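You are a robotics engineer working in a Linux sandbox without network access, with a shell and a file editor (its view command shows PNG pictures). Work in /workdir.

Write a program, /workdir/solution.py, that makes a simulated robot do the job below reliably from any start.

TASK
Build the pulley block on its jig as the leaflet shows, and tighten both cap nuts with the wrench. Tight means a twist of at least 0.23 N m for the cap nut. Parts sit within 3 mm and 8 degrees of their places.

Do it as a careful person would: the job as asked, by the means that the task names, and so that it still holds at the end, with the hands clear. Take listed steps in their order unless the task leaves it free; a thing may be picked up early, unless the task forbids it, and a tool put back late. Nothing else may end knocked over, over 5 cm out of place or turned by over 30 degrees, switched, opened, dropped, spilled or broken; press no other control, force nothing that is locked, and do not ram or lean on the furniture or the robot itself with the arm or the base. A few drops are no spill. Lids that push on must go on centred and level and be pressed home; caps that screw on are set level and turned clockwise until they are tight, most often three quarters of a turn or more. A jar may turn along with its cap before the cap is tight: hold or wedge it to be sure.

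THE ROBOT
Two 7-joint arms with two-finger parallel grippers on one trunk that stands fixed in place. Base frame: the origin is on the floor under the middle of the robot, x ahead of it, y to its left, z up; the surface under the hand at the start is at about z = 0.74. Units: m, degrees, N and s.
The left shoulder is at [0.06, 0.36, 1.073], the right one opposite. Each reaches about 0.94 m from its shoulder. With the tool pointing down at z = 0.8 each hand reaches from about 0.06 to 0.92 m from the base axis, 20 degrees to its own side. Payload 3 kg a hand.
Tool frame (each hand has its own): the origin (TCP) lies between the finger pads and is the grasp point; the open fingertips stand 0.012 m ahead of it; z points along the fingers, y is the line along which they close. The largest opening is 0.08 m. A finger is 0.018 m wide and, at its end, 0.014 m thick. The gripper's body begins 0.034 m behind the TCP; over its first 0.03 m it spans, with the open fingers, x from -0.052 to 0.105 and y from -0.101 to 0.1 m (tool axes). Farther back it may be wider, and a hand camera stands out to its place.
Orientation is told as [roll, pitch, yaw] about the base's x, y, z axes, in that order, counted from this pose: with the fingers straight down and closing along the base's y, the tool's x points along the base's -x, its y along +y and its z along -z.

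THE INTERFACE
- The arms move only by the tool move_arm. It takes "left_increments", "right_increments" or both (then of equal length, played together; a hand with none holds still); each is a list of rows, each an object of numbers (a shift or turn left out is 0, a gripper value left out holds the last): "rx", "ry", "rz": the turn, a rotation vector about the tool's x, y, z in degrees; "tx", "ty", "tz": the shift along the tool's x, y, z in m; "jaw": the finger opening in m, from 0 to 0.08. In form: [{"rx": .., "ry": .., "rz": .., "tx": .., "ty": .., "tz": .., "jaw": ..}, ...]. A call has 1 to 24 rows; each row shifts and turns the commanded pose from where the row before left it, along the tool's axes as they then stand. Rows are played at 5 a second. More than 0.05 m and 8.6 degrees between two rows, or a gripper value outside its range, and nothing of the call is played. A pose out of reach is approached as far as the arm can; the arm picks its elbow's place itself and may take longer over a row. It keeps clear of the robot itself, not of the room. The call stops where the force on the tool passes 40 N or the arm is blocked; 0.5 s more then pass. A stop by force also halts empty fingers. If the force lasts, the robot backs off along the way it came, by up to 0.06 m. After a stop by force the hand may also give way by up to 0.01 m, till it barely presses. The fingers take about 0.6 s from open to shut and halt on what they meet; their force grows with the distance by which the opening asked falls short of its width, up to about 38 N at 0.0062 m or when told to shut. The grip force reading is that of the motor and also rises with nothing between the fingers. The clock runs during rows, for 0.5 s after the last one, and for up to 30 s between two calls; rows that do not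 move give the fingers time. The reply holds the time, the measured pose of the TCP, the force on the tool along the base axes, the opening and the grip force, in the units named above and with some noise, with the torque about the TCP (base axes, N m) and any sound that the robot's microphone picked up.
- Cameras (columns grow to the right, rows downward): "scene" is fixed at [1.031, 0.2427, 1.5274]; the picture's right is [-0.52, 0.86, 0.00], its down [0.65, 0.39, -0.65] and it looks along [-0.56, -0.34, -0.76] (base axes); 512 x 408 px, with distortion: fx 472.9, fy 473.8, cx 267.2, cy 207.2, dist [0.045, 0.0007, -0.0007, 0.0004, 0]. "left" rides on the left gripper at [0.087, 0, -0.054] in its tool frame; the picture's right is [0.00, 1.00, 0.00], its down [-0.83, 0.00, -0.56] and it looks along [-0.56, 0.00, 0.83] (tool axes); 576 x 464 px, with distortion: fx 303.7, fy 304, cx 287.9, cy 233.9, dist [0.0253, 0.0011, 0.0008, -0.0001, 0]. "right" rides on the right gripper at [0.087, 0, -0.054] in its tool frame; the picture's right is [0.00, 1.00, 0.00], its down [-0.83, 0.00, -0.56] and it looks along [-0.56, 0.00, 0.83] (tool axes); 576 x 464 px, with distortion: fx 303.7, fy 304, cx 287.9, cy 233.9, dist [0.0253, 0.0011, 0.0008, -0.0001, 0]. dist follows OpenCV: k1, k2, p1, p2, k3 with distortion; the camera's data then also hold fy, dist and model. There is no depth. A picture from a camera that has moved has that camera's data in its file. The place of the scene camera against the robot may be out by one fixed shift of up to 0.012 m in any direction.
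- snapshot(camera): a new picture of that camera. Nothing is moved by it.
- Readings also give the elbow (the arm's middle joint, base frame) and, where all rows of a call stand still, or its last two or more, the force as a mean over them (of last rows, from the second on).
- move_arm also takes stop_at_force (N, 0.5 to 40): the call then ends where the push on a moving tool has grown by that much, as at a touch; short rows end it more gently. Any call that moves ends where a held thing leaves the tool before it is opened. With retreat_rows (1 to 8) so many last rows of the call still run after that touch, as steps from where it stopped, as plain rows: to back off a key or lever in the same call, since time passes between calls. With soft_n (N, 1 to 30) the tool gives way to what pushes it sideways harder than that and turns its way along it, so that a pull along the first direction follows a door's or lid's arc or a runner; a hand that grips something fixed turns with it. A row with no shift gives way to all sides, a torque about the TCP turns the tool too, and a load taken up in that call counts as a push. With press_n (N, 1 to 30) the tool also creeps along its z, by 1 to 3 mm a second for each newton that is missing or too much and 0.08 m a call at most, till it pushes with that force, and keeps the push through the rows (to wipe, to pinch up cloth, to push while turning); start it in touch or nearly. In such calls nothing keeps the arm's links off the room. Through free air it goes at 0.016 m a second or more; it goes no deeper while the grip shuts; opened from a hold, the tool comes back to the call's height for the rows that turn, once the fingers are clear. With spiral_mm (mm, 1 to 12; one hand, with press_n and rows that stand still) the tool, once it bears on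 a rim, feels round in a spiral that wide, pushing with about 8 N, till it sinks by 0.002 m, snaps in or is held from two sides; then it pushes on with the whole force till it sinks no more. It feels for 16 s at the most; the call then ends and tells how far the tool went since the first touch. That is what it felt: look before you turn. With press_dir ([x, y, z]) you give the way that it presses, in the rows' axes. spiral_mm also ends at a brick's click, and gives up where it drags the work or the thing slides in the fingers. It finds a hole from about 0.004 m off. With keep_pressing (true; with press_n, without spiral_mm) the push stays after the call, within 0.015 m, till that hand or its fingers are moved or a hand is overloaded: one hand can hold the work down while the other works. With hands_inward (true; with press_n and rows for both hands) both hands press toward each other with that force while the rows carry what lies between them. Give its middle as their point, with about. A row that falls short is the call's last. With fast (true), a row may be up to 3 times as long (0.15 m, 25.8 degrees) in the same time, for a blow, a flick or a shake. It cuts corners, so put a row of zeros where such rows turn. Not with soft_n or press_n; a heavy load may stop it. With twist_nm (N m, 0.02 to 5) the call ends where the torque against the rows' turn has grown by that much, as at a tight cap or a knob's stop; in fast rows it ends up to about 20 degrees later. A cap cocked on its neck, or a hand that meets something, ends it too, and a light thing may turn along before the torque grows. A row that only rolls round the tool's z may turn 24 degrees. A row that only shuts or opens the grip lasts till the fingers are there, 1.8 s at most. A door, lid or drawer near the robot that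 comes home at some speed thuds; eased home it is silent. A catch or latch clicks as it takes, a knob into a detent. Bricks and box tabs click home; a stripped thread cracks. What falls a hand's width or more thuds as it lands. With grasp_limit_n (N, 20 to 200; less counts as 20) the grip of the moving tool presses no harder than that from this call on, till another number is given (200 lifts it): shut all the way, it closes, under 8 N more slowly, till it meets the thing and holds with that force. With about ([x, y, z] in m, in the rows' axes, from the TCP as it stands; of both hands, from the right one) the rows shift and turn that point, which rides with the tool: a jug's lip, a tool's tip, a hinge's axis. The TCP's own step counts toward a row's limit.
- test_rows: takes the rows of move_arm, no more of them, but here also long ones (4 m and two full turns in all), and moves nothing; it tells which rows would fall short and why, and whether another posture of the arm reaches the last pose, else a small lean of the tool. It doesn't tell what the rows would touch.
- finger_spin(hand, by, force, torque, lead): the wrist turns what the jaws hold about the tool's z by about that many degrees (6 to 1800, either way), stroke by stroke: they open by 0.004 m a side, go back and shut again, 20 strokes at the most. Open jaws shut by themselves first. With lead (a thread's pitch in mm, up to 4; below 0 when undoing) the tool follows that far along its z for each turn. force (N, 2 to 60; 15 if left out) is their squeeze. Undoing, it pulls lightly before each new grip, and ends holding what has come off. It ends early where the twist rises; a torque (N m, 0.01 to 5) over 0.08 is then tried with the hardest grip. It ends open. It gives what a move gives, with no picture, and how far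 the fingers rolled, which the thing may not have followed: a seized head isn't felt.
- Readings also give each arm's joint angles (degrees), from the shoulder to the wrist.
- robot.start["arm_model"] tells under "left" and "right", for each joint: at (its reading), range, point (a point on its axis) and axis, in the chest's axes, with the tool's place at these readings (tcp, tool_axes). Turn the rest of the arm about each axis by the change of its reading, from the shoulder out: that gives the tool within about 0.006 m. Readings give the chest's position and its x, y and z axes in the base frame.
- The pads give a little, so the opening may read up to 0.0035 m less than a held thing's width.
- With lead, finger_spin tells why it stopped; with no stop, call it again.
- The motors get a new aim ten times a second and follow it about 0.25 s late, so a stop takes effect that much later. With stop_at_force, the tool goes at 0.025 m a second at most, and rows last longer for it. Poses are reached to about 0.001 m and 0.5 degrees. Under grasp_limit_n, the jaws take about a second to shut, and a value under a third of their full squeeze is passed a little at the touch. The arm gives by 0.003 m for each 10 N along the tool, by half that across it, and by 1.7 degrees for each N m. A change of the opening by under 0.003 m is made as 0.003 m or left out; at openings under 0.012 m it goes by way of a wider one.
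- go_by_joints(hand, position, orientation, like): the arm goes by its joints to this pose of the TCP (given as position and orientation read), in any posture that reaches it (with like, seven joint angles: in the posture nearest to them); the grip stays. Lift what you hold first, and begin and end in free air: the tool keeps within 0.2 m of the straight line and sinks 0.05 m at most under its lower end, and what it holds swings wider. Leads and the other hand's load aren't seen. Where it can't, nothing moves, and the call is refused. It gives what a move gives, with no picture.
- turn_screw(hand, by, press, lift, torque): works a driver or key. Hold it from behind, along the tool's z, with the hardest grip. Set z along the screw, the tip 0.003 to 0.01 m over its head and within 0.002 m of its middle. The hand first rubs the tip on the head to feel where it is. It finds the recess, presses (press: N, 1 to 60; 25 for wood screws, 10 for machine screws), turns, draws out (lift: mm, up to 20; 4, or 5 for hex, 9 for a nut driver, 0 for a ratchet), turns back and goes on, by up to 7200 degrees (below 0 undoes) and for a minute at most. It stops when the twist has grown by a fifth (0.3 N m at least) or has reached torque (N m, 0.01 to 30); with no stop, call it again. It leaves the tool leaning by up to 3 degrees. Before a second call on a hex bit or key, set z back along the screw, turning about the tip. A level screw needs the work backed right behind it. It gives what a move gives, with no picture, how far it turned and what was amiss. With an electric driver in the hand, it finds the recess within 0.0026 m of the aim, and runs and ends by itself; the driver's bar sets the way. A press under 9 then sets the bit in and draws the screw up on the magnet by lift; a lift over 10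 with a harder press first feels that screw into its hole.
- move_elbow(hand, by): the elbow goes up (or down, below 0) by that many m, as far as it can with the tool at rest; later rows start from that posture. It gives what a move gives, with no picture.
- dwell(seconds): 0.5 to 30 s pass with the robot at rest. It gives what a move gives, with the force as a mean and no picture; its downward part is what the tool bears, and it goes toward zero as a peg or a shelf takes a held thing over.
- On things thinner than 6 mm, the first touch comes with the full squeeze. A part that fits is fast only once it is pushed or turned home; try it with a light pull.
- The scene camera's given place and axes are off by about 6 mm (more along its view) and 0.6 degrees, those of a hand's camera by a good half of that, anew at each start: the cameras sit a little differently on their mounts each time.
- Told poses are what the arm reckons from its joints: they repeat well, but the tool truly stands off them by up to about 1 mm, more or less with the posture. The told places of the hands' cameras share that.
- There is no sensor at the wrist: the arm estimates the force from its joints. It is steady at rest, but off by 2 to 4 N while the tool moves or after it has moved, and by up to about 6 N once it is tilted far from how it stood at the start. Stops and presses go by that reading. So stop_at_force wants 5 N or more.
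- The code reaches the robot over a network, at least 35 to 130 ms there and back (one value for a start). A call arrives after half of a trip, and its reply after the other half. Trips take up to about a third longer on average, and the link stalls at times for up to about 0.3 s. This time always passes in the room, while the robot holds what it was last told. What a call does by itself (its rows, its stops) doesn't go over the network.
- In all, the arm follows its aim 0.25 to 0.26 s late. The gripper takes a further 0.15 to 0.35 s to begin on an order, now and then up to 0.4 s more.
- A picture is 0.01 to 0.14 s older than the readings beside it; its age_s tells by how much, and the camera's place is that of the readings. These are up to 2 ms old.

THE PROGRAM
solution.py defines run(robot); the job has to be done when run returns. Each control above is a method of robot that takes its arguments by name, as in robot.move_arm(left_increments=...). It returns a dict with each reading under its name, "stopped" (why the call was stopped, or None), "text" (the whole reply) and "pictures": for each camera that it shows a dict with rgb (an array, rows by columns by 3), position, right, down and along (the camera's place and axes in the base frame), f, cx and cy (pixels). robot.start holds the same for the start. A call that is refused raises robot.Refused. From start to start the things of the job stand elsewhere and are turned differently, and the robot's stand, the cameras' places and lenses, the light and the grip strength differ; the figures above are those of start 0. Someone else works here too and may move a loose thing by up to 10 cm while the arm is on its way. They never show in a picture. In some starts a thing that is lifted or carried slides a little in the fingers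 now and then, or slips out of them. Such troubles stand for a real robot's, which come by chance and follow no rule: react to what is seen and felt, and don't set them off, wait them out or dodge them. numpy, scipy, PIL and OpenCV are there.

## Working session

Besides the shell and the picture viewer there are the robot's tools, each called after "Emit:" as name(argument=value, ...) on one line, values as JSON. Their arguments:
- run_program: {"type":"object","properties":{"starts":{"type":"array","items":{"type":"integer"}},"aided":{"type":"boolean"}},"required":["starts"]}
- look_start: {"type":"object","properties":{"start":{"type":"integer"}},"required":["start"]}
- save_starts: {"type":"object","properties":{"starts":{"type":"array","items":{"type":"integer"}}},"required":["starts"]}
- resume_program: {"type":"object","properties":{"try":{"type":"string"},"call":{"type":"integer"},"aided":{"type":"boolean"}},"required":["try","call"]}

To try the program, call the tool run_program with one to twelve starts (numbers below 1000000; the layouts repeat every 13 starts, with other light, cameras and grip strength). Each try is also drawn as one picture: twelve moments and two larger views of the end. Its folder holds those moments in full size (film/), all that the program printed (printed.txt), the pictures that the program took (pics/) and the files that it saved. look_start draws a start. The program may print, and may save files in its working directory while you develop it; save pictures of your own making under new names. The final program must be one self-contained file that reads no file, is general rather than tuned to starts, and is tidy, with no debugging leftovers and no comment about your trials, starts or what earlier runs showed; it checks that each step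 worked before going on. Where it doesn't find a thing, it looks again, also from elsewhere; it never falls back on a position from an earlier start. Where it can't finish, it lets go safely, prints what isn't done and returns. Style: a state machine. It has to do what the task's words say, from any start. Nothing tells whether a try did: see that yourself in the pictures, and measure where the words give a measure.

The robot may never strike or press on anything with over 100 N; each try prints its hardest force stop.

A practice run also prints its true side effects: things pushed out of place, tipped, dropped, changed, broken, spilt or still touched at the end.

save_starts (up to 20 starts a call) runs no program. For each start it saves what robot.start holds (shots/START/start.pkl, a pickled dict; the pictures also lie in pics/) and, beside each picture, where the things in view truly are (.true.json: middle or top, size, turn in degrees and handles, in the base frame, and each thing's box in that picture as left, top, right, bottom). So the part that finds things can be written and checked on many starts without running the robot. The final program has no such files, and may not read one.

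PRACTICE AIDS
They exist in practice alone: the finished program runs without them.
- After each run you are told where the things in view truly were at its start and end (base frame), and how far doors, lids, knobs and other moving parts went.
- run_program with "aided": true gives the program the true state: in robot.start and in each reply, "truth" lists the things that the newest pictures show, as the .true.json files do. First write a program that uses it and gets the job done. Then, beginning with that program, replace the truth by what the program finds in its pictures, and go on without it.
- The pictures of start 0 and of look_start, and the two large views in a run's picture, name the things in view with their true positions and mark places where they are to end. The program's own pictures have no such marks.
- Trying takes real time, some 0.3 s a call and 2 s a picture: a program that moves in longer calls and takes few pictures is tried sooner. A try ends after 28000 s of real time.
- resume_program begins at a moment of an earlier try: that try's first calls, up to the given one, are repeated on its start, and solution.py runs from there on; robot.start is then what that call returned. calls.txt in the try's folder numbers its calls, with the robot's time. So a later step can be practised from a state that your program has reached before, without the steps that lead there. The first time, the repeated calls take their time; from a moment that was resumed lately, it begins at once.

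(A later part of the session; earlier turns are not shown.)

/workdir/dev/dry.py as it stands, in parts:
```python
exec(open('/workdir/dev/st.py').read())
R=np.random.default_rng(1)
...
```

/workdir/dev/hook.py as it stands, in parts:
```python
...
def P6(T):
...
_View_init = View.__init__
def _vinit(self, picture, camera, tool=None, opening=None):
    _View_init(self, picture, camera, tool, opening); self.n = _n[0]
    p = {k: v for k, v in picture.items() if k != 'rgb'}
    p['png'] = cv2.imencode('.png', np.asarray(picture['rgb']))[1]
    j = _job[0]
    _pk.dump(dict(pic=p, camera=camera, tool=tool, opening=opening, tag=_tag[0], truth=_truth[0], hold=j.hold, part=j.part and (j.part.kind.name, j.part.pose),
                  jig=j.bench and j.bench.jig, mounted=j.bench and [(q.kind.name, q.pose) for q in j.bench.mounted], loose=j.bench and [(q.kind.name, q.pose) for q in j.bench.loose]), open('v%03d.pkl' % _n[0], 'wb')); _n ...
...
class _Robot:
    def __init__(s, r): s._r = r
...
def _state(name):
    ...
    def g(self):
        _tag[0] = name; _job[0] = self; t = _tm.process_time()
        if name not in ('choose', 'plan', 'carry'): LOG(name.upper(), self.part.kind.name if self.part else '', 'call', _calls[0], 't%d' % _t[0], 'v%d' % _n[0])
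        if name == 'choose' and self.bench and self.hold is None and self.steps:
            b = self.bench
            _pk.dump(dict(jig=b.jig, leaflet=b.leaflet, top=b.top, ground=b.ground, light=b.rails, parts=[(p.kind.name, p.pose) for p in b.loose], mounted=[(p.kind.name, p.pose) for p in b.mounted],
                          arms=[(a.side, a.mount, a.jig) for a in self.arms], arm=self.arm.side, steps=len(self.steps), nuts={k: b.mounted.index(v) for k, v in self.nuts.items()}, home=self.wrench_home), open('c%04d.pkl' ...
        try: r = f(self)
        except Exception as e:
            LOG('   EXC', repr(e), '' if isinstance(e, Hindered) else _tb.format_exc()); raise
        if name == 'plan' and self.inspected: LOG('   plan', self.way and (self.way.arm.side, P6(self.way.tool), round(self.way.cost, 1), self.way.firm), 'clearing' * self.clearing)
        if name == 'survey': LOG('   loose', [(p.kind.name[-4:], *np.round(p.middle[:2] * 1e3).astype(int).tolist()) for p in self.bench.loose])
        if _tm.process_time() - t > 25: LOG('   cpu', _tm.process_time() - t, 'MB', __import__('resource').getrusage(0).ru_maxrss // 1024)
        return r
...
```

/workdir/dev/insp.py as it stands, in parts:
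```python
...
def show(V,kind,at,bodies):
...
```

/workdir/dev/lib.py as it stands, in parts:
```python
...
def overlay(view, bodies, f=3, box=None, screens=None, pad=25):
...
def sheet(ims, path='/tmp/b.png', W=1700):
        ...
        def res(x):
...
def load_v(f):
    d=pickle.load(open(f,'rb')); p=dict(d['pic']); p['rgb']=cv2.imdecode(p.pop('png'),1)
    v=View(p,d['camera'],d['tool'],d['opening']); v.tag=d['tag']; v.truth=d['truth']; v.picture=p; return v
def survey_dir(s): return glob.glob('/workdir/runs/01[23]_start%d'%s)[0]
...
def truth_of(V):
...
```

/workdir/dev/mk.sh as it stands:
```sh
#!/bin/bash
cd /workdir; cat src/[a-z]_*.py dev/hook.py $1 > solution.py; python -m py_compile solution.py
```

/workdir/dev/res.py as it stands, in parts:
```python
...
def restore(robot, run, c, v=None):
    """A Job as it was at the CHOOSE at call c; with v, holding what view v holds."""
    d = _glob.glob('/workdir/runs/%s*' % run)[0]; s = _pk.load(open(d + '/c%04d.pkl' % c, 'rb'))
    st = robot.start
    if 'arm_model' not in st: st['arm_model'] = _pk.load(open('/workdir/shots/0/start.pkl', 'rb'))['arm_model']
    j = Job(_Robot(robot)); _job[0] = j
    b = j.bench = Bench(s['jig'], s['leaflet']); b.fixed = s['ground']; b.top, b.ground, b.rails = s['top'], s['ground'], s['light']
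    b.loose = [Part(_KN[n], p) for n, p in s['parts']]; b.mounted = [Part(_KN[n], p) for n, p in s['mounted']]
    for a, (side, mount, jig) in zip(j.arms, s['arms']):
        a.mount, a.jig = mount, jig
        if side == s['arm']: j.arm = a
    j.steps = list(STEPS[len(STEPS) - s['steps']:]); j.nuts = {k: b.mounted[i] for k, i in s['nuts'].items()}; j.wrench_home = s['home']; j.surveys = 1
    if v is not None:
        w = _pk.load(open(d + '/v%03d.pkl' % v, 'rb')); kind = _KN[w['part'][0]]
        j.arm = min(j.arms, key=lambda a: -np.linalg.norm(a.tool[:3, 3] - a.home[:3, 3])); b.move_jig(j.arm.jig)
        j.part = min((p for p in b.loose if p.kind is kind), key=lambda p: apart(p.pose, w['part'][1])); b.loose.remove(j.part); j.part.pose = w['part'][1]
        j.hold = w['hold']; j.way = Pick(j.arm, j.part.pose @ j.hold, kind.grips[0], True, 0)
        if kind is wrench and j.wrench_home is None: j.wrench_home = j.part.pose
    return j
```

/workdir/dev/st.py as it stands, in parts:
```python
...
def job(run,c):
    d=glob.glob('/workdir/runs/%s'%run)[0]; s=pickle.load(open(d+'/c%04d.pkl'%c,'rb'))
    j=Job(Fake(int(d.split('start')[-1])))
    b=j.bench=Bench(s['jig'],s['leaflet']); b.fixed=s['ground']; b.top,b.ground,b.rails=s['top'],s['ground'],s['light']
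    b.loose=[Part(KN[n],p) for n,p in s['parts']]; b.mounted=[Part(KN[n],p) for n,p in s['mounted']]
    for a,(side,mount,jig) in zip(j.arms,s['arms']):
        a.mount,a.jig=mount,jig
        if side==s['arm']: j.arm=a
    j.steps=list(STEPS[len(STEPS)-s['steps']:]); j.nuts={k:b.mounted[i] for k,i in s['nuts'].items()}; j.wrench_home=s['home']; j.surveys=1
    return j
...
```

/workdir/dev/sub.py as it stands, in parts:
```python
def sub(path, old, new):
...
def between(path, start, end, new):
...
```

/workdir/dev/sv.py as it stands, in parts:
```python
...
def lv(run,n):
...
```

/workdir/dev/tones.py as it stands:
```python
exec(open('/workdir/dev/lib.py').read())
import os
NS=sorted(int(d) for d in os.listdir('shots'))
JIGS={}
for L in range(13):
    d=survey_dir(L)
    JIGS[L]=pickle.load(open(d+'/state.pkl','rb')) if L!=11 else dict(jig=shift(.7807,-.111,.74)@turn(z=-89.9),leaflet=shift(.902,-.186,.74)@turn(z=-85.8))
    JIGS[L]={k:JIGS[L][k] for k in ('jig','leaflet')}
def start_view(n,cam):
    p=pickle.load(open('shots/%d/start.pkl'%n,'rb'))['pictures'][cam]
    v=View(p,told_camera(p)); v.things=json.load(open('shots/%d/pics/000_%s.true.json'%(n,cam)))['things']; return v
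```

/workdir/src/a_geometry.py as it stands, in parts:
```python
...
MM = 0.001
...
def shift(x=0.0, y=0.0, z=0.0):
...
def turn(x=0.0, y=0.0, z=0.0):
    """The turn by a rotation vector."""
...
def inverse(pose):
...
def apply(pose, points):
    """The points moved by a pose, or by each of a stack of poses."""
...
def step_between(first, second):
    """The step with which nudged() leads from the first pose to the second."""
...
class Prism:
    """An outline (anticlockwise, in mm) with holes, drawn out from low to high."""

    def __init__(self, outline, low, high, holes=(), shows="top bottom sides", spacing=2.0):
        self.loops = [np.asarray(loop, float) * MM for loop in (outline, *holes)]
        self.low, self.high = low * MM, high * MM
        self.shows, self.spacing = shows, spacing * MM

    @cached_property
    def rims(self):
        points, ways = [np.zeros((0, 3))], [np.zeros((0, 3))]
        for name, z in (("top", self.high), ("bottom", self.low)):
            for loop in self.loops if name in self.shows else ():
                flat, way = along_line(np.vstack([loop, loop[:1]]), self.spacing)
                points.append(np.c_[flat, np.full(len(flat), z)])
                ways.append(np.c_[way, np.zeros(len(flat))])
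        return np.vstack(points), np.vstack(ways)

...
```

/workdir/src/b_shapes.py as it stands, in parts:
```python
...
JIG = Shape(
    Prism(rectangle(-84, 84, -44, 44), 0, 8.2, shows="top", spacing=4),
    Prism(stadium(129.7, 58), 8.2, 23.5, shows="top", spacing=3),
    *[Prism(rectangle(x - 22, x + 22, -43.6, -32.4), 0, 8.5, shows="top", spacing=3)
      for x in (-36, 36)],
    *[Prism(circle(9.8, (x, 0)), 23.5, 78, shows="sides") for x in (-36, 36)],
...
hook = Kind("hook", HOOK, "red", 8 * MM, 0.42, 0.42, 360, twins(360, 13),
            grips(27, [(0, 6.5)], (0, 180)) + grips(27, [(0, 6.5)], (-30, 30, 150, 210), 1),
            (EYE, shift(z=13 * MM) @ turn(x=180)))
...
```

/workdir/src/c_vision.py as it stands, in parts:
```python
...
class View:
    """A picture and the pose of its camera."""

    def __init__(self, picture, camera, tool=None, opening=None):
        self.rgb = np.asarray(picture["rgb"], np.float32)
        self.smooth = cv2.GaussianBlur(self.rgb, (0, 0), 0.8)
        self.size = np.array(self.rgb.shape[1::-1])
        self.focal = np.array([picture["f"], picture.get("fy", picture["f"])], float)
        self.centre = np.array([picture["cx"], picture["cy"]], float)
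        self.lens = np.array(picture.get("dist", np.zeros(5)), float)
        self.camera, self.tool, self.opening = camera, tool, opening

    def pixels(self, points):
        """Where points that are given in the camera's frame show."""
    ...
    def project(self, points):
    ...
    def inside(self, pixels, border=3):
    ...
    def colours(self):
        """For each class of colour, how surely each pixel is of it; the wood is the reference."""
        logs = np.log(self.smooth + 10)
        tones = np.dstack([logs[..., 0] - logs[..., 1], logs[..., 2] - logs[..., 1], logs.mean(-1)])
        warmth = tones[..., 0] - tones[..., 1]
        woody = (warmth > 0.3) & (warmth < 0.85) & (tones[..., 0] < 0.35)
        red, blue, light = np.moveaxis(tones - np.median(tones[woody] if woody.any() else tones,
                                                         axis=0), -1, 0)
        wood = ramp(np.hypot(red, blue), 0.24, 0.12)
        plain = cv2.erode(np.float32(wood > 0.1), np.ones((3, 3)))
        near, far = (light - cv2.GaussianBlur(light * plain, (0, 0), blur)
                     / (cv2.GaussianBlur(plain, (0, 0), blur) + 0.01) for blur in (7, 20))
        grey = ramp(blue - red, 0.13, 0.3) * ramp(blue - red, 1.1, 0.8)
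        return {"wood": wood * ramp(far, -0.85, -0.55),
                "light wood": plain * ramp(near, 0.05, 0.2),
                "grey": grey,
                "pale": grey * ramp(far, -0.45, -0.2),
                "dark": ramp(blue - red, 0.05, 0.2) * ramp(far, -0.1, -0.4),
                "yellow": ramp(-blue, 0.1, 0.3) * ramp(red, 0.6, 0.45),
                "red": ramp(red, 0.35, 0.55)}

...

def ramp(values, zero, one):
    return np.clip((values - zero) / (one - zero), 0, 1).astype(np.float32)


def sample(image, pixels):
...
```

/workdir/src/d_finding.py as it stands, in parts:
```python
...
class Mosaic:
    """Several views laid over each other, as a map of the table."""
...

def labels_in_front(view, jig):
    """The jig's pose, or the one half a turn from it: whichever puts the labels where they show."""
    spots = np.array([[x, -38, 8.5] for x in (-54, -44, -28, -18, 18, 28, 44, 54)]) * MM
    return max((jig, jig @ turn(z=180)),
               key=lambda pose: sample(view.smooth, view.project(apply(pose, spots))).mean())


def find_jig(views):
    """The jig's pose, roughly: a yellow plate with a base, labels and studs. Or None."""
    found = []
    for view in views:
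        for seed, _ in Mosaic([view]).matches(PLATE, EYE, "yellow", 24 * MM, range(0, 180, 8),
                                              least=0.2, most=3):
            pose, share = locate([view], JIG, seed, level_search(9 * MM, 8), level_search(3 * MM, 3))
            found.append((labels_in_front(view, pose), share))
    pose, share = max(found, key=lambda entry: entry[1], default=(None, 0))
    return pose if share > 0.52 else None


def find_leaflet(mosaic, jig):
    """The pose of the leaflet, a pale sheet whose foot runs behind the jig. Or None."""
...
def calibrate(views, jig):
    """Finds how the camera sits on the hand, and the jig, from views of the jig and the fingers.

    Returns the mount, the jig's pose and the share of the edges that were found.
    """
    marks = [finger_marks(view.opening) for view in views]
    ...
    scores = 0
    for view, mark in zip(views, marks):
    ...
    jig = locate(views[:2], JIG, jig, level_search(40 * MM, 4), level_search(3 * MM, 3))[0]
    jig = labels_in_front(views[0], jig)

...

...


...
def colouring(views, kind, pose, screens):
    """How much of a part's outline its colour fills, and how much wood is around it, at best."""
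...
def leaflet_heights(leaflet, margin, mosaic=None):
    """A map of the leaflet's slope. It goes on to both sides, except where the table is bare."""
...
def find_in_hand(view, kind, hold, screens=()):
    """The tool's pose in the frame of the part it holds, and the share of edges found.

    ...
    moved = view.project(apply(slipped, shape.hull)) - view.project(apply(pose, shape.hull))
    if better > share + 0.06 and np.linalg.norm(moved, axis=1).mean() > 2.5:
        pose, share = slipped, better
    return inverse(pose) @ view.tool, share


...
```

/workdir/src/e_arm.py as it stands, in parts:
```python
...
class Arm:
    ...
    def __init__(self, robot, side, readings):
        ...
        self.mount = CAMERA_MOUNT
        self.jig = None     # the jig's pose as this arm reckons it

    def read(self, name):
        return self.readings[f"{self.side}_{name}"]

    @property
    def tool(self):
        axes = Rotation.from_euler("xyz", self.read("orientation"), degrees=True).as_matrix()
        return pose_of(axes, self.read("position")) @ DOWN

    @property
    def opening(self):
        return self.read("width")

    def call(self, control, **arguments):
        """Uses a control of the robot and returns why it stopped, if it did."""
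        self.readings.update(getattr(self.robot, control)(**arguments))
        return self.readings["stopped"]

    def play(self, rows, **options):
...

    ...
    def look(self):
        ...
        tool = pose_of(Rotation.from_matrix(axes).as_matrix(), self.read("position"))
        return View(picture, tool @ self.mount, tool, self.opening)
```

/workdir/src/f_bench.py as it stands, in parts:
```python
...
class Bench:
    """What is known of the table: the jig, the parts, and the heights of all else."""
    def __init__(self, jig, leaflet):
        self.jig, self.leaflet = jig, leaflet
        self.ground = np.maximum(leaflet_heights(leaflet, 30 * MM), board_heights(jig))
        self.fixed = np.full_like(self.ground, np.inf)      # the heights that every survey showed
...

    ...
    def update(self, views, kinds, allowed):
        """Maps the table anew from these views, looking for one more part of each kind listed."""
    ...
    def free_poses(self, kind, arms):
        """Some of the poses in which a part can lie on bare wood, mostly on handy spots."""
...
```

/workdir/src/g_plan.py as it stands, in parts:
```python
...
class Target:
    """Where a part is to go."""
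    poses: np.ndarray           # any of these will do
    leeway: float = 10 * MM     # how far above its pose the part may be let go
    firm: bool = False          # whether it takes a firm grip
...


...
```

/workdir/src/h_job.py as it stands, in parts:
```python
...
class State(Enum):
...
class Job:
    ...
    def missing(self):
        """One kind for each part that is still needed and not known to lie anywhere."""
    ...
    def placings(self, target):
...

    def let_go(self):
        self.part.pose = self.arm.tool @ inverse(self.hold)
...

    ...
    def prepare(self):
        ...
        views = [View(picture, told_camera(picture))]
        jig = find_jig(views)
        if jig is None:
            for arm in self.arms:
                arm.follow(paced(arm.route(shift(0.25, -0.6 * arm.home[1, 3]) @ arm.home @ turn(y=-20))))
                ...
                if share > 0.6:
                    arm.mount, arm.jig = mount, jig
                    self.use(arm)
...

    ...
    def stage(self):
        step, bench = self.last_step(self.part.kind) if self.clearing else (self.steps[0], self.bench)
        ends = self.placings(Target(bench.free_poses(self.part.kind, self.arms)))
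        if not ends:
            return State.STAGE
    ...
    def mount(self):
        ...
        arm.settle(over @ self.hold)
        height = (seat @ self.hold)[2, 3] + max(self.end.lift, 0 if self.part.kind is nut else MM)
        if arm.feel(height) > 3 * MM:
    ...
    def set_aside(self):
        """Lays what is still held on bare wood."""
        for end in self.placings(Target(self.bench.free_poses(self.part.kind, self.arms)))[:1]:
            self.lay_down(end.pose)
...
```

```bash
cd /workdir && cat > /tmp/e1.py <<'E'
exec(open('/workdir/dev/sub.py').read())
sub('c','''    def __init__(self, picture, camera, tool=None, opening=None):''','''    def __init__(self, picture, camera, tool=None, opening=None, wood=None):''')
sub('c','''        self.camera, self.tool, self.opening = camera, tool, opening
''','''        self.camera, self.tool, self.opening = camera, tool, opening
        self.wood = wood    # the hue of the table in this camera, if it is known
''')
between('c','''    @cached_property
    def colours(self):''','''        wood = ramp(np.hypot''','''    @property
    def tones(self):
        """For each pixel its hue (red and blue against green) and its lightness."""
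        logs = np.log(self.smooth + 10)
        return np.dstack([logs[..., 0] - logs[..., 1], logs[..., 2] - logs[..., 1], logs.mean(-1)])

    @cached_property
    def colours(self):
        """For each class of colour, how surely each pixel is of it; the wood is the reference."""
        tones, hue = self.tones, wood_hue([self]) if self.wood is None else self.wood
        unlike = np.linalg.norm(tones[..., :2] - hue, axis=-1)
        woody = unlike <= max(0.14, unlike.min())
        red, blue, light = np.moveaxis(tones - np.median(tones[woody], axis=0), -1, 0)
''')
sub('c','''def ramp(values, zero, one):''','''def wood_hue(views):
    """The hue of the table, from wide views: most of what is warmer than grey is its wood."""
    tones = np.vstack([view.tones[::4, ::4].reshape(-1, 3) for view in views])
    hues = tones[tones[:, 2] >= np.percentile(tones[:, 2], 25), :2]
    warmth = hues[:, 0] - hues[:, 1]
    return np.median(hues[warmth >= min(np.percentile(warmth, 3) + 0.23, warmth.max())], axis=0)


def ramp(values, zero, one):''')
sub('e','''        self.jig = None     # the jig's pose as this arm reckons it
''','''        self.jig = None     # the jig's pose as this arm reckons it
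        self.wood = None    # the hue of the table in its camera
''')
sub('e','tool @ self.mount, tool, self.opening)','tool @ self.mount, tool, self.opening, self.wood)')
sub('h','arm.mount, arm.jig = mount, jig','arm.mount, arm.jig, arm.wood = mount, jig, wood_hue(views)')
sub('d','''    if better > share + 0.06 and np.linalg.norm(moved, axis=1).mean() > 2.5:
        pose, share = slipped, better
''','''    fills = [colouring([view], kind, guess, screens)[0] for guess in (pose, slipped)]
    if better > share + 0.06 and np.linalg.norm(moved, axis=1).mean() > 2.5 and fills[1] > fills[0] - 0.1:
        pose, share = slipped, better
''')
sub('h','''    def let_go(self):''','''    def layings(self, bench):
        """The ways to lay the held part on bare wood, from as low as the hand gets."""
        ends = self.placings(Target(bench.free_poses(self.part.kind, self.arms), 30 * MM))
        lowest = min((end.lift for end in ends), default=0)
        return [end for end in ends if end.lift < max(lowest + 3 * MM, 10 * MM)]

    def let_go(self):''')
sub('h','''        ends = self.placings(Target(bench.free_poses(self.part.kind, self.arms)))
        if not ends:''','''        ends = self.layings(bench)
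        if not ends:''')
sub('h','self.placings(Target(self.bench.free_poses(self.part.kind, self.arms)))[:1]','self.layings(self.bench)[:1]')
sub('g','''    leeway: float = 10 * MM     # how far''','''    leeway: float               # how far''')
sub('h','+ max(self.end.lift, 0 if self.part.kind is nut else MM)','+ self.end.lift + (0 if self.part.kind is nut else 1.5 * MM)')
E
python /tmp/e1.py
python - <<'E'
import re
s=open('/workdir/dev/hook.py').read()
s=s.replace("def _vinit(self, picture, camera, tool=None, opening=None):\n    _View_init(self, picture, camera, tool, opening)","def _vinit(self, picture, camera, tool=None, opening=None, wood=None):\n    _View_init(self, picture, camera, tool, opening, wood)").replace("opening=opening, tag=","opening=opening, wood=wood, tag=").replace("arms=[(a.side, a.mount, a.jig) for a in self.arms],","arms=[(a.side, a.mount, a.jig) for a in self.arms], woods=[a.wood for a in self.arms], fixed=b.fixed, fallen=[p.fallen for p in b.loose],")
open('/workdir/dev/hook.py','w').write(s)
s=open('/workdir/dev/lib.py').read()
s=s.replace("v=View(p,d['camera'],d['tool'],d['opening']);","v=View(p,d['camera'],d['tool'],d['opening'],d.get('wood'));")
open('/workdir/dev/lib.py','w').write(s)
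s=open('/workdir/dev/res.py').read()
s=s.replace("    j.steps = list(","    for a, w in zip(j.arms, s.get('woods', [])): a.wood = w\n    for p, f in zip(b.loose, s.get('fallen', [])): p.fallen = f\n    b.fixed = s.get('fixed', b.fixed)\n    j.steps = list(")
open('/workdir/dev/res.py','w').write(s)
s=open('/workdir/dev/st.py').read()
s=s.replace("    j.steps=list(","    for a, w in zip(j.arms, s.get('woods', [])): a.wood = w\n    for p, f in zip(b.loose, s.get('fallen', [])): p.fallen = f\n    b.fixed = s.get('fixed', b.fixed)\n    j.steps=list(")
open('/workdir/dev/st.py','w').write(s)
E
cat > /tmp/t6.py <<'E'
exec(open('/workdir/dev/tones.py').read())
np.set_printoptions(precision=2)
_l=locate
for n in NS:
    v=start_view(n,'scene'); jig=JIGS[n%13]['jig']; T=v.tones
    P=np.stack([*np.meshgrid(np.arange(-.2,.2,.005),np.arange(-.18,-.06,.005))],-1); P=np.dstack([P,0*P[...,0]]).reshape(-1,3)
    px=v.project(apply(jig,P)); w=np.median(sample(T,px[v.inside(px)]),0)
    sh=[]
    def locate(*a,**k):
        r=_l(*a,**k); sh.append(round(r[1],2)); return r
    j=find_jig([v]); l=None if j is None else find_leaflet(Mosaic([v],[(JIG,j)]),j)
    print(n,n%13,wood_hue([v])-w[:2],sh,None if j is None else (step_between(jig,j)*[1e3,1e3,1e3,1,1,1])[[0,1,5]].round(),None if l is None else (step_between(JIGS[n%13]['leaflet'],l)*[1e3,1e3,1e3,1,1,1])[[0,1,5]].round())
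E
python /tmp/t6.py
```

```text
0 0 [ 0.   -0.01] [0.73, 0.45, 0.29, 0.56] [ 7.  7. -1.] [-0.  3. -2.]
1 1 [ 0.01 -0.01] [0.7, 0.39, 0.38, 0.76] [-4.  9. -1.] [ 5.  2. -0.]
2 2 [ 0. -0.] [0.7, 0.49, 0.39, 0.63] [-12.  30.  -0.] [ 6.  3. -0.]
3 3 [0. 0.] [0.73, 0.39, 0.42, 0.63] [-8.  8. -0.] [ 5.  1. -0.]
4 4 [ 0.01 -0.01] [0.41, 0.25, 0.3] None None
5 5 [0. 0.] [0.67, 0.37, 0.2, 0.61] [ 8. 12. -1.] [2. 0. 0.]
6 6 [0. 0.] [0.68, 0.4, 0.26, 0.51] [19. -4. -1.] [ 0. -1.  0.]
7 7 [ 0.01 -0.  ] [0.75, 0.44, 0.39, 0.87] [-0. 12.  1.] [5. 1. 0.]
8 8 [ 0.01 -0.  ] [0.75, 0.45, 0.35, 0.59] [ 1. 14. -1.] [ 1. -2. -1.]
9 9 [ 0. -0.] [0.31, 0.7, 0.39, 0.59] [ 5. 25. -3.] [3. 1. 0.]
10 10 [ 0.01 -0.01] [0.4, 0.7, 0.12, 0.89] [-13.  -1.   0.] [2. 1. 0.]
11 11 [ 0.01 -0.01] [0.74, 0.42, 0.39, 0.71] [-13.  -1.   0.] [-4. -2.  1.]
12 12 [0. 0.] [0.74, 0.31, 0.4, 0.51] [ 4. 10.  0.] [ 1. -1. -1.]
1000 12 [ 0. -0.] [0.7, 0.39, 0.4, 0.76] [ -0. -22.  -1.] [ -2. -39.  -1.]
1001 0 [ 0. -0.] [0.76, 0.39, 0.38, 0.87] [ 1. -2. -0.] [ -5. -10.  -1.]
1002 1 [ 0.01 -0.02] [0.45, 0.78, 0.42, 0.74] [ 8. -8.  0.] [ 14. -17.   1.]
1003 2 [ 0.01 -0.01] [0.72, 0.39, 0.43, 0.59] [-25.  -5.   1.] [  4. -31.   0.]
1004 3 [ 0. -0.] [0.78, 0.43, 0.34, 0.55] [13.  5. -1.] [25. -4. -0.]
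1005 4 [ 0.01 -0.01] [0.44, 0.8, 0.47, 0.84] [-9.  2.  0.] [5. 5. 0.]
1006 5 [ 0. -0.] [0.67, 0.38, 0.45, 0.6] [ 8. 14. -3.] [ 4.  1. -1.]
1007 6 [0. 0.] [0.68, 0.36, 0.34, 0.43] [13. 33. -1.] [-2. 48.  4.]
1008 7 [ 0. -0.] [0.71, 0.46, 0.31, 0.61] [ 7.  8. -1.] [12. -2.  0.]
1009 8 [ 0.01 -0.02] [0.74, 0.4, 0.4, 0.83] [-3. -8.  1.] [  3. -21.   2.]
1010 9 [ 0. -0.] [0.7, 0.27, 0.46, 0.56] [14. 16. -1.] [ 11. -11.   2.]
1011 10 [ 0.01 -0.01] [0.79, 0.47, 0.26, 0.62] [12. -4.  0.] [26. -4.  0.]
1012 11 [ 0.01 -0.01] [0.44, 0.71, 0.32, 0.74] [ -8. -12.  -1.] [ -2. -16.  -1.]
1013 12 [ 0.01 -0.  ] [0.7, 0.37, 0.45, 0.59] [-5. 10. -1.] [-6.  2. -2.]
1014 0 [ 0.01 -0.01] [0.42, 0.83, 0.57, 0.94] [2. 6. 0.] [-6. -2. -0.]
1015 1 [ 0.01 -0.01] [0.41, 0.77, 0.44, 0.57] [-12.  11.   1.] [6. 4. 1.]
1016 2 [ 0.01 -0.  ] [0.71, 0.42, 0.25, 0.86] [4. 5. 1.] [ 20. -27.   0.]
1017 3 [0. 0.] [0.73, 0.41, 0.38, 0.7] [ 4. -4.  0.] [ 14. -13.   0.]
1018 4 [ 0. -0.] [0.45, 0.73, 0.38, 0.85] [10.  4. -1.] [23.  4. -1.]
1019 5 [ 0. -0.] [0.7, 0.36, 0.36, 0.47] [-13. -11.   0.] [-22. -29.   1.]
1020 6 [0. 0.] [0.69, 0.36, 0.36, 0.75] [-5.  5.  1.] [-22.   8.   0.]
1021 7 [ 0. -0.] [0.7, 0.4, 0.27, 0.58] [8. 9. 0.] [9. 0. 1.]
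1022 8 [ 0. -0.] [0.64, 0.39, 0.34, 0.32] [  8.  11. 179.] [ -67. -372. -177.]
1023 9 [ 0.01 -0.01] [0.32, 0.79, 0.43, 0.79] [ 1. -0.  0.] [ -1. -28.   2.]
1024 10 [ 0.   -0.01] [0.81, 0.43, 0.28, 0.77] [-2.  3.  0.] [14.  4.  1.]
1025 11 [ 0.01 -0.01] [0.76, 0.42, 0.52, 0.72] [-6. -8.  0.] [-0. -8.  1.]
1026 12 [ 0. -0.] [0.7, 0.31, 0.33, 0.73] [14.  4. -1.] [13. -8. -1.]
1027 0 [ 0. -0.] [0.77, 0.44, 0.29, 0.85] [-3. 11. -0.] [-9.  2. -1.]
1028 1 [ 0.01 -0.01] [0.77, 0.41, 0.38, 0.85] [-2. -1. -0.] [  4. -11.   1.]
1029 2 [ 0.01 -0.01] [0.68, 0.46, 0.36, 0.64] [ 4. -1. -1.] [ 21. -34.  -1.]
1030 3 [ 0. -0.] [0.46, 0.77, 0.3, 0.85] [  9. -15.  -0.] [ 17. -24.   0.]
1031 4 [ 0.01 -0.02] [0.81, 0.46, 0.5, 0.94] [-2. -4.  0.] [11. -3. -0.]
1032 5 [ 0.01 -0.01] [0.7, 0.25, 0.41, 0.54] [-15.   5.   1.] [-13. -11.   1.]
1033 6 [0. 0.] [0.67, 0.24, 0.48, 0.49] [ 7. 11. -1.] [-13.  16.  -0.]
1034 7 [0. 0.] [0.76, 0.42, 0.38, 0.62] [-1. -2.  1.] [  2. -12.   0.]
1035 8 [ 0.01 -0.01] [0.74, 0.41, 0.42, 0.77] [-3. -5.  1.] [  5. -18.   2.]
1036 9 [ 0. -0.] [0.27, 0.73, 0.41, 0.8] [ 0. -3. -0.] [ -3. -32.   1.]
1037 10 [ 0.01 -0.01] [0.75, 0.43, 0.22, 0.34] [ 20.  -4. 179.] [-142. -376.  170.]
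1038 11 [ 0.01 -0.02] [0.45, 0.79, 0.45, 0.65] [-10.  17.   0.] [ 1. 16.  1.]
1039 12 [0. 0.] [0.78, 0.39, 0.41, 0.78] [-2. -2. -0.] [  2. -16.  -2.]
1040 0 [-0. -0.] [0.72, 0.36, 0.36, 0.67] [ 3. -2.  0.] [-4. -9. -1.]
1041 1 [ 0.01 -0.01] [0.71, 0.4, 0.39, 0.74] [4. 4. 0.] [ 9. -2.  1.]
1042 2 [ 0. -0.] [0.71, 0.43, 0.34, 0.47] [10. 27. -0.] [31.  3.  2.]
1043 3 [ 0. -0.] [0.44, 0.77, 0.37, 0.73] [-2.  7.  1.] [8. 1. 1.]
1044 4 [0. 0.] [0.73, 0.38, 0.12, 0.46] [13. 13. -0.] [22. 20. -1.]
1045 5 [ 0.01 -0.  ] [0.65, 0.29, 0.4, 0.5] [13. 15. -1.] [10.  2. -2.]
1046 6 [ 0. -0.] [0.64, 0.35, 0.26, 0.5] [18. 20. -1.] [ 0. 28.  0.]
1047 7 [ 0.01 -0.01] [0.45, 0.77, 0.47, 0.62] [-21.   6.   0.] [-16.  -4.   0.]
1048 8 [ 0. -0.] [0.65, 0.39, 0.34, 0.44] [ 14.  19. 178.] [ -95. -370. -176.]
1049 9 [ 0. -0.] [0.34, 0.74, 0.35, 0.62] [18. 10.  0.] [ 12. -17.   2.]
1050 10 [ 0.01 -0.01] [0.66, 0.41, 0.14, 0.56] [ 3. 15. -1.] [20. 17.  1.]
1051 11 [ 0.01 -0.01] [0.82, 0.46, 0.47, 0.63] [-20.   1.  -0.] [-12.   4.   1.]
1052 12 [ 0.01 -0.01] [0.69, 0.29, 0.29, 0.67] [ 3.  9. -1.] [ 3. -4. -2.]
1053 0 [-0. -0.] [0.69, 0.39, 0.4, 0.54] [13. 16. -1.] [ 5. 12. -1.]
1054 1 [ 0.01 -0.01] [0.42, 0.77, 0.38, 0.53] [-7. -3.  1.] [  5. -11.   3.]
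1055 2 [0. 0.] [0.71, 0.4, 0.33, 0.59] [15. 14. -1.] [ 31. -15.   1.]
1056 3 [0. 0.] [0.39, 0.73, 0.34, 0.5] [ 5.  5. -1.] [37.  3.  3.]
1057 4 [ 0.   -0.01] [0.74, 0.42, 0.47, 0.65] [-15.   5.   1.] [ 0. 12.  2.]
1058 5 [ 0.   -0.01] [0.77, 0.33, 0.41, 0.65] [ 3. -5. -0.] [ -3. -25.  -1.]
1059 6 [ 0. -0.] [0.67, 0.4, 0.56, 0.55] [-6. 14. -1.] [-24.  19.   0.]
```

```bash
cd /workdir && cat > /tmp/t7.py <<'E'
exec(open('/workdir/dev/tones.py').read())
ims=[]
for n in (1022,1037,1048):
    v=start_view(n,'scene'); j=find_jig([v])
    ims.append(overlay(v,[(JIG,j)],6,pad=8)); 
    c=v.project(j[:3,3]).astype(int); ims.append(cv2.resize(v.rgb[c[1]-50:c[1]+45,c[0]-50:c[0]+50].astype(np.uint8)[::-1,::-1],None,fx=6,fy=6))
sheet(ims[::2]+ims[1::2],W=1900)
E
python /tmp/t7.py
```

```text
(no output)
```

View /tmp/b.png

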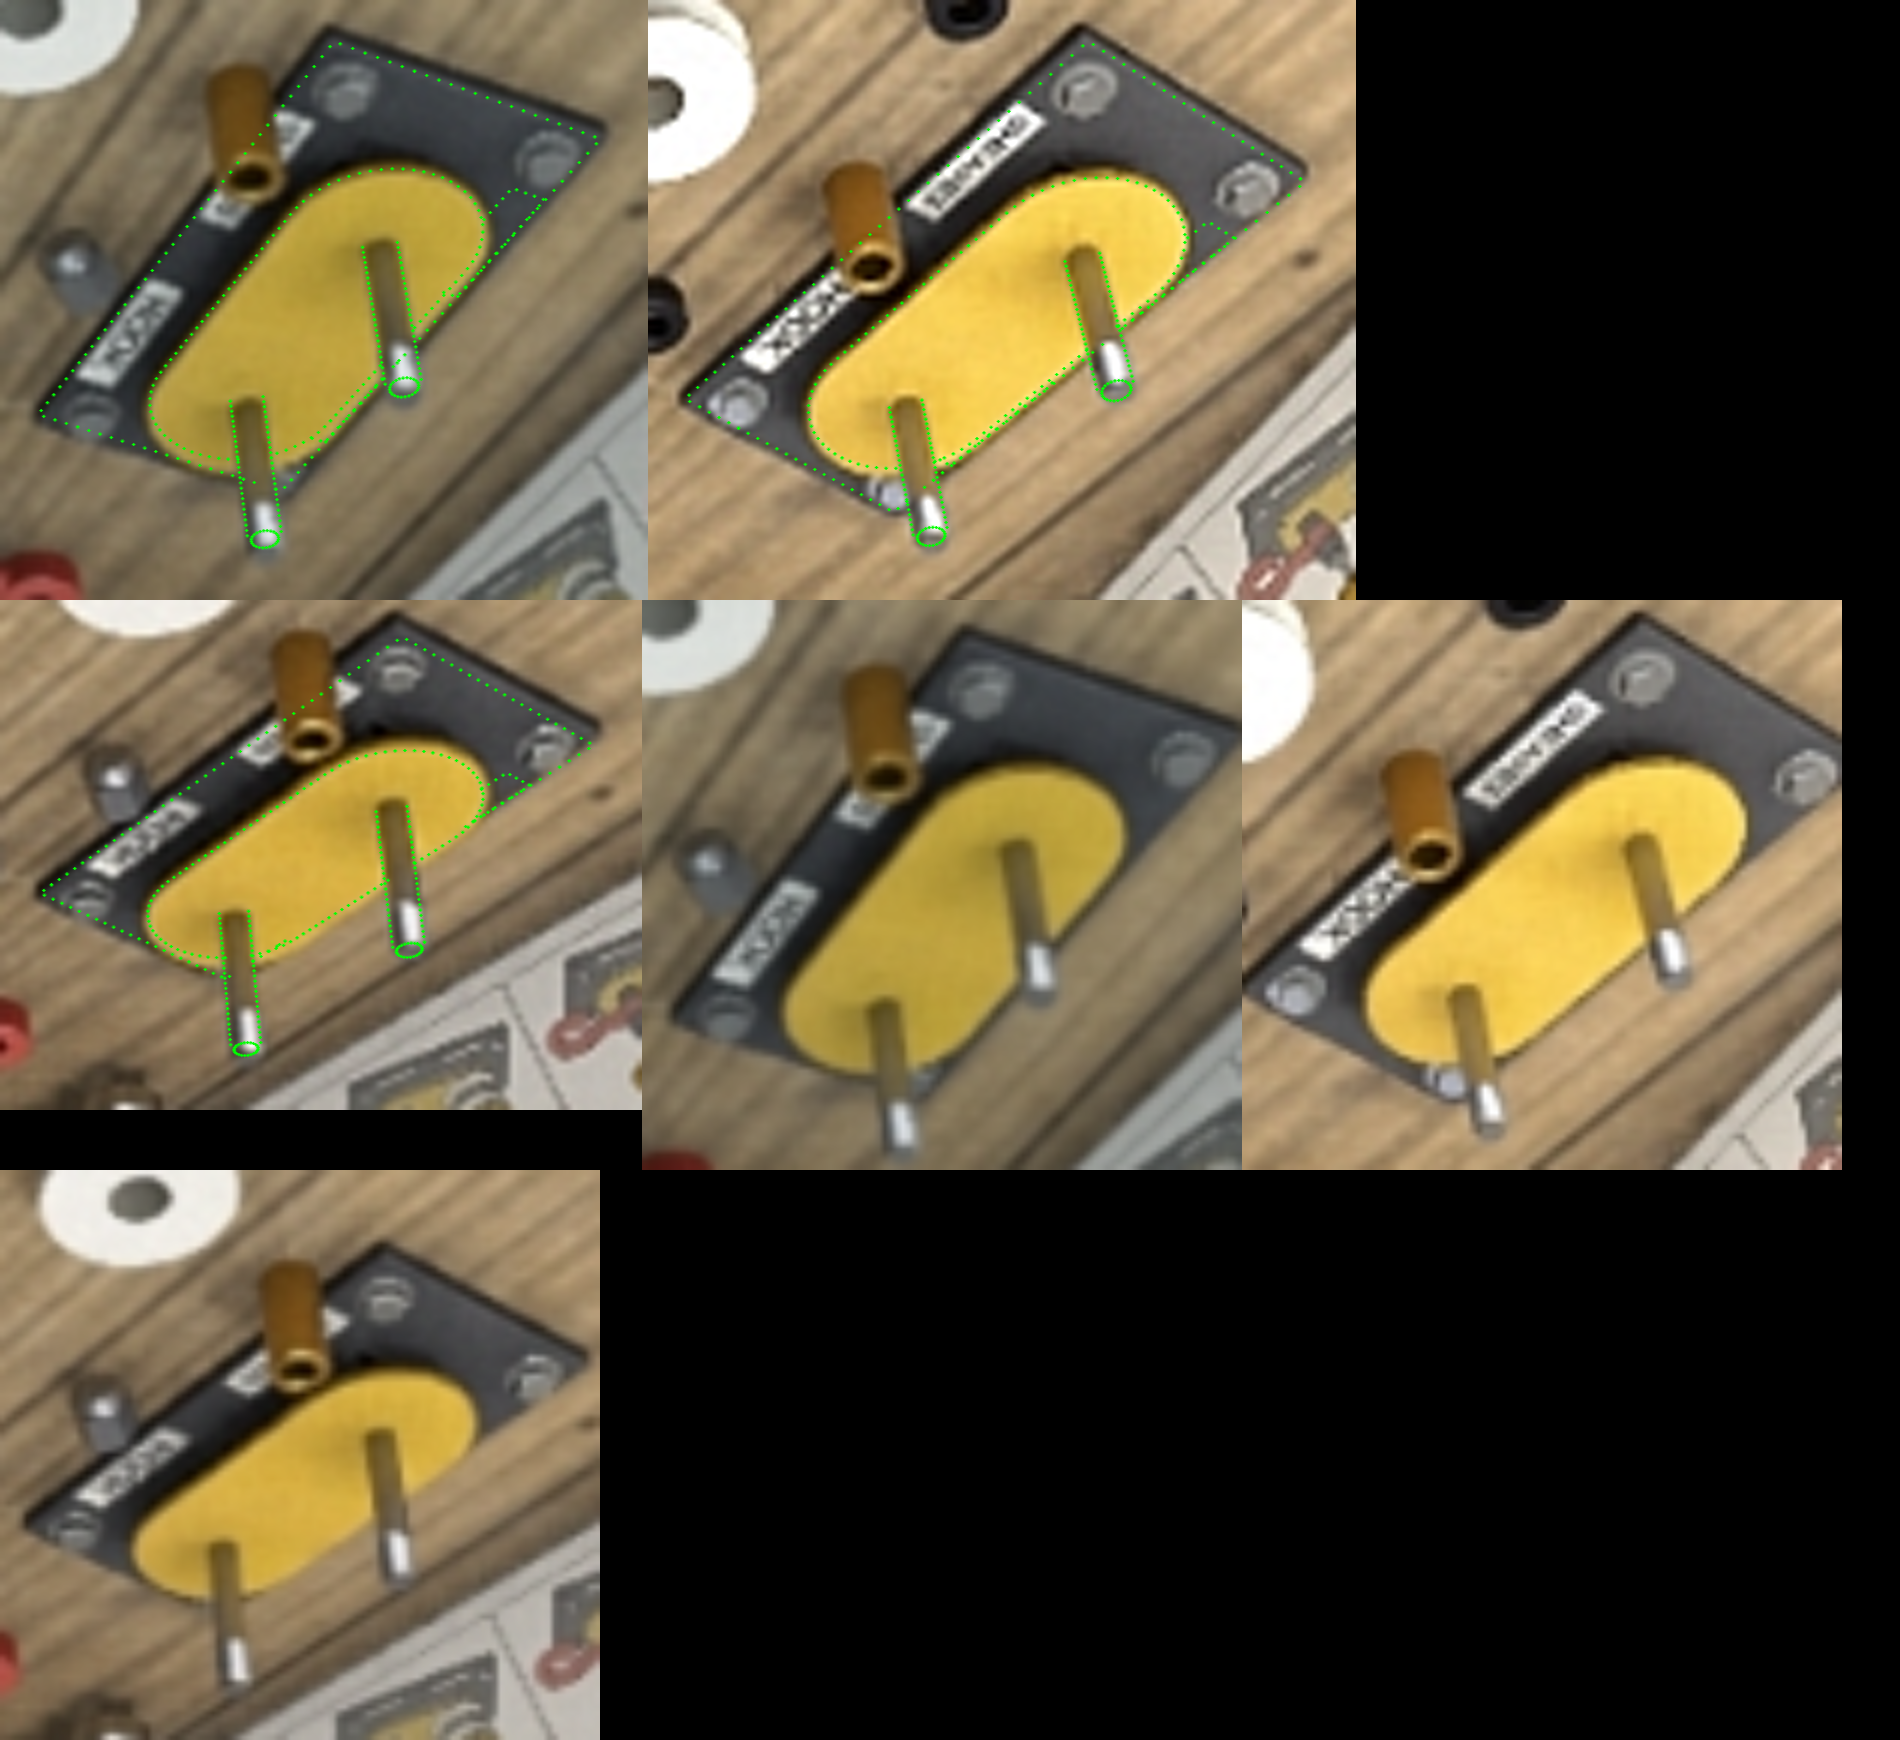

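```bash
cd /workdir && cat > /tmp/e2.py <<'E'
exec(open('/workdir/dev/sub.py').read())
between('d','''    spots = np.array([[x, -38''','''def find_jig''','''    spots = np.array([[side * x, y, 8.5] for side in (-1, 1) for x in range(16, 57, 4)
                      for y in (-41, -38, -35)]) * MM
    whiteness = view.colours["pale"] * view.smooth[..., 2] ** 2
    return max((jig, jig @ turn(z=180)),
               key=lambda pose: sample(whiteness, view.project(apply(pose, spots))).mean())


''')
sub('d','share > 0.52 else','share > 0.58 else')
sub('f','leaflet_heights(leaflet, 30 * MM)','leaflet_heights(leaflet, 50 * MM)')
sub('h','''        jig = find_jig(views)
        if jig is None:
            for''','''        jig = find_jig(views) if self.tries[State.PREPARE] % 2 else None
        if jig is None:
            for''')
E
python /tmp/e2.py
cat > /tmp/t7.py <<'E'
exec(open('/workdir/dev/tones.py').read()); exec(open('/workdir/dev/sv.py').read())
spots = np.array([[side * x, y, 8.5] for side in (-1, 1) for x in range(16, 57, 4) for y in (-41, -38, -35)]) * MM
def sc(view,j):
    w=view.colours["pale"] * view.smooth[..., 2]**2
    return [int(sample(w, view.project(apply(p, spots))).mean()) for p in (j,j@turn(z=180))]
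out=[]
for n in NS:
    v=start_view(n,'scene'); j=find_jig([v])
    if j is None: print(n,None); continue
    s=sc(v,j); out.append((round(s[1]/s[0],2),n,round(step_between(JIGS[n%13]['jig'],j)[5]),s))
print(sorted(out)[::-1][:8], max(abs(o[2]) for o in out))
for d in sorted(glob.glob('runs/02[135]_*')):
    r=d[5:]; V=[lv(r+'/../'+r if 0 else r,k) for k in range(1,9)] if os.path.exists(d+'/v016.pkl') else []
    if not V: continue
    V=[load_v(d+'/v%03d.pkl'%k) for k in range(1,17)]; L=int(r.split('start')[1])%13; jig=JIGS[L]['jig']
    res=[]
    for W in (V[:4],V[4:8]):
        P=np.stack([*np.meshgrid(np.arange(-.2,.2,.005),np.arange(-.18,-.06,.005))],-1); P=np.dstack([P,0*P[...,0]]).reshape(-1,3)
        w=np.median(np.vstack([sample(v.tones,v.project(apply(jig,P))[v.inside(v.project(apply(jig,P)))]) for v in W]),0)
        res+= [(wood_hue(W)-w[:2]).round(2),(wood_hue(W[:1])-w[:2]).round(2), sc(W[0],jig)]
    print(r,*res)
E
python /tmp/t7.py
```

```text
4 None
[(0.28, 1020, 1, [14008, 3923]), (0.21, 1005, 0, [16975, 3648]), (0.19, 1058, 0, [25485, 4894]), (0.19, 1051, 0, [22696, 4229]), (0.19, 1018, -1, [20889, 3967]), (0.18, 1031, 0, [23949, 4365]), (0.17, 1054, 1, [35038, 6080]), (0.16, 1025, 0, [19267, 3015])] 3
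021_start0 [ 0.   -0.01] [-0.  0.] [14886, 7818] [ 0. -0.] [-0.    0.01] [35649, 6572]
021_start10 [ 0.01 -0.01] [ 0.   -0.01] [31099, 13809] [ 0.01 -0.01] [0. 0.] [42668, 10893]
021_start11 [-0.01 -0.  ] [-0.01  0.01] [10811, 0] [ 0.01 -0.01] [ 0.01 -0.02] [28666, 1466]
021_start12 [ 0.   -0.01] [-0. -0.] [32566, 16947] [ 0.   -0.01] [-0.    0.01] [27656, 11994]
021_start2 [ 0.01 -0.01] [ 0. -0.] [35322, 12051] [ 0. -0.] [-0.    0.01] [27609, 8041]
021_start3 [ 0.01 -0.01] [ 0. -0.] [17272, 7813] [ 0. -0.] [-0.  0.] [36188, 8389]
021_start4 [-0. -0.] [-0.01  0.01] [31896, 0] [ 0.01 -0.01] [ 0.01 -0.02] [33281, 2515]
021_start5 [ 0.01 -0.01] [0. 0.] [2520, 2882] [ 0.01 -0.  ] [0.   0.01] [19847, 2633]
021_start7 [ 0.01 -0.01] [ 0. -0.] [13407, 6381] [ 0. -0.] [-0.    0.01] [21331, 3634]
021_start9 [ 0.01 -0.01] [-0. -0.] [32580, 13660] [ 0.   -0.01] [-0.    0.01] [35285, 6149]
023_start0 [ 0.   -0.01] [-0.  0.] [14984, 7883] [ 0. -0.] [-0.    0.01] [35326, 5993]
023_start4 [-0. -0.] [-0.01  0.01] [32161, 0] [ 0.01 -0.01] [ 0.01 -0.02] [32707, 2376]
023_start5 [ 0.01 -0.01] [0. 0.] [2961, 2950] [ 0.01 -0.  ] [0.   0.01] [19939, 2511]
023_start8 [ 0.01 -0.01] [ 0. -0.] [16972, 7331] [ 0.   -0.01] [-0.  0.] [23334, 4081]
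025_start16 [ 0.01 -0.01] [ 0. -0.] [19496, 12813] [ 0. -0.] [-0.  0.] [36048, 11315]
025_start21 [ 0.01 -0.02] [ 0.   -0.01] [19205, 8979] [ 0. -0.] [-0.  0.] [28103, 6622]
025_start23 [ 0.01 -0.01] [ 0.01 -0.01] [24641, 7792] [ 0.01 -0.01] [0. 0.] [20561, 7320]
025_start4 [-0. -0.] [-0.01  0.01] [31385, 0] [ 0.01 -0.01] [ 0.01 -0.02] [32784, 2517]
```

```bash
cd /workdir && cat > /tmp/e3.py <<'E'
exec(open('/workdir/dev/sub.py').read())
between('d','''def labels_in_front(view, jig):''','''def find_jig''','''def labels_in_front(views, jig):
    """The jig's pose, or the one half a turn from it: whichever puts the labels where they show."""
    spots = np.array([[side * x, y, 8.5] for side in (-1, 1) for x in range(16, 57, 4)
                      for y in (-41, -38, -35)]) * MM

    def whiteness(pose):
        return sum(sample(view.colours["pale"] * view.smooth[..., 2] ** 2,
                          view.project(apply(pose, spots))).mean() for view in views)

    return max((jig, jig @ turn(z=180)), key=whiteness)


''')
sub('d','labels_in_front(view, pose), share','labels_in_front([view], pose), share')
sub('d','labels_in_front(views[0], jig)','labels_in_front(views, jig)')
E
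python /tmp/e3.py
cat > /tmp/t7.py <<'E'
exec(open('/workdir/dev/tones.py').read()); exec(open('/workdir/dev/st.py').read())
spots = np.array([[side * x, y, 8.5] for side in (-1, 1) for x in range(16, 57, 4) for y in (-41, -38, -35)]) * MM
_l=labels_in_front
def labels_in_front(views,j):
    print([int(sum(sample(view.colours["pale"] * view.smooth[..., 2]**2, view.project(apply(p, spots))).mean() for view in views)) for p in (j,j@turn(z=180))],end=' '); return _l(views,j)
for r in ('023_start5','021_start12','025_start16','023_start0'):
    d='runs/'+r; V=[load_v(d+'/v%03d.pkl'%k) for k in range(1,17)]; L=int(r.split('start')[1])%13; jig=JIGS[L]['jig']
    for W in (V[:4],V[4:8]): print(r,calibrate(W,jig@shift(.02,.02))[2])
v=lv('025_start23',95); h,sh=find_in_hand(v,collar,v.d['hold']); print(sh,step_between(h,v.d['hold']))
# survey of start 16
d='runs/025_start16'; V=[load_v(d+'/v%03d.pkl'%k) for k in range(1,17)]
hues=wood_hue(V[:4]),wood_hue(V[4:8]); print(hues)
j=job('025_start16',int(sorted(glob.glob(d+'/c0*.pkl'))[0][-8:-4]))
for v in V[8:]:
    v.wood=hues[int(np.argmin([np.abs(inverse(v.tool)@v.camera-a.mount).sum() for a in j.arms]))]
b=Bench(j.bench.jig,j.bench.leaflet); j.bench=b; b.update(V[8:],j.missing(),True)
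print([(p.kind.name,P6(shift(*p.middle))) for p in b.loose]); print([(t['name'],t['centre']) for t in truth_of(V)])
E
python /tmp/t7.py
```

```text
[100817, 16507] 023_start5 0.8052012539183042
[55935, 17475] 023_start5 0.7893706067062227
[179947, 37478] 021_start12 0.7496170866674841
[119058, 45100] 021_start12 0.79788825046442
[145525, 36248] 025_start16 0.8303388356335165
[93227, 34057] 025_start16 0.7377438690352955
[122496, 19324] 023_start0 0.8076301107306139
[92562, 29914] 023_start0 0.7834760109923302
0.5622292651694578 [ 0.0001  0.0001  0.0001 -0.0294 -0.7395 -0.0143]
(array([ 0.0331, -0.1448], dtype=float32), array([ 0.1633, -0.2386], dtype=float32))
[('cheek plate', '(263.3 147.9 8.9 y0.0 t0.0)'), ('wrench', '(333.6 -39.9 16.2 y0.0 t0.0)'), ('hook', '(427.3 53.4 6.4 y0.0 t0.0)'), ('sheave', '(831.2 200.8 8.4 y0.0 t0.0)'), ('sheave', '(591.4 149.9 8.3 y0.0 t0.0)'), ('disc', '(415.9 146.0 7.5 y0.0 t0.0)'), ('sleeve', '(721.6 214.5 18.3 y0.0 t0.0)'), ('collar', '(565.2 223.7 5.6 y0.0 t0.0)'), ('collar', '(585.3 -46.9 5.6 y0.0 t0.0)'), ('cap nut', '(752.8 27.3 8.5 y0.0 t0.0)'), ('cap nut', '(865.7 22.3 8.5 y0.0 t0.0)')]
[('long axle sleeve', [0.722, 0.214, 0.758]), ('nylon sheave', [0.592, 0.15, 0.748]), ('short collar', [0.586, -0.047, 0.746]), ('nylon sheave', [0.831, 0.2, 0.748]), ('short collar', [0.566, 0.224, 0.746]), ('divider disc', [0.416, 0.146, 0.748]), ('cheek plate', [0.263, 0.148, 0.749]), ('lifting hook', [0.429, 0.053, 0.747]), ('cap nut', [0.753, 0.027, 0.748]), ('cap nut', [0.848, -0.003, 0.748]), ('leaflet', [0.429, -0.204, 0.873]), ('wrench', [0.335, -0.04, 0.755]), ('red dripper', [0.87, 0.12, 0.754]), ('blue dripper', [0.92, 0.2, 0.754]), ('blanking cap', [0.99, 0.12, 0.75]), ('leaflet', [1.06, -0.204, 0.873]), ('yellow dripper', [1.04, 0.2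, 0.754]), ('red dripper', [1.1, 0.12, 0.754])]
```

```bash
cd /workdir && bash dev/mk.sh
```

```text
(no output)
```

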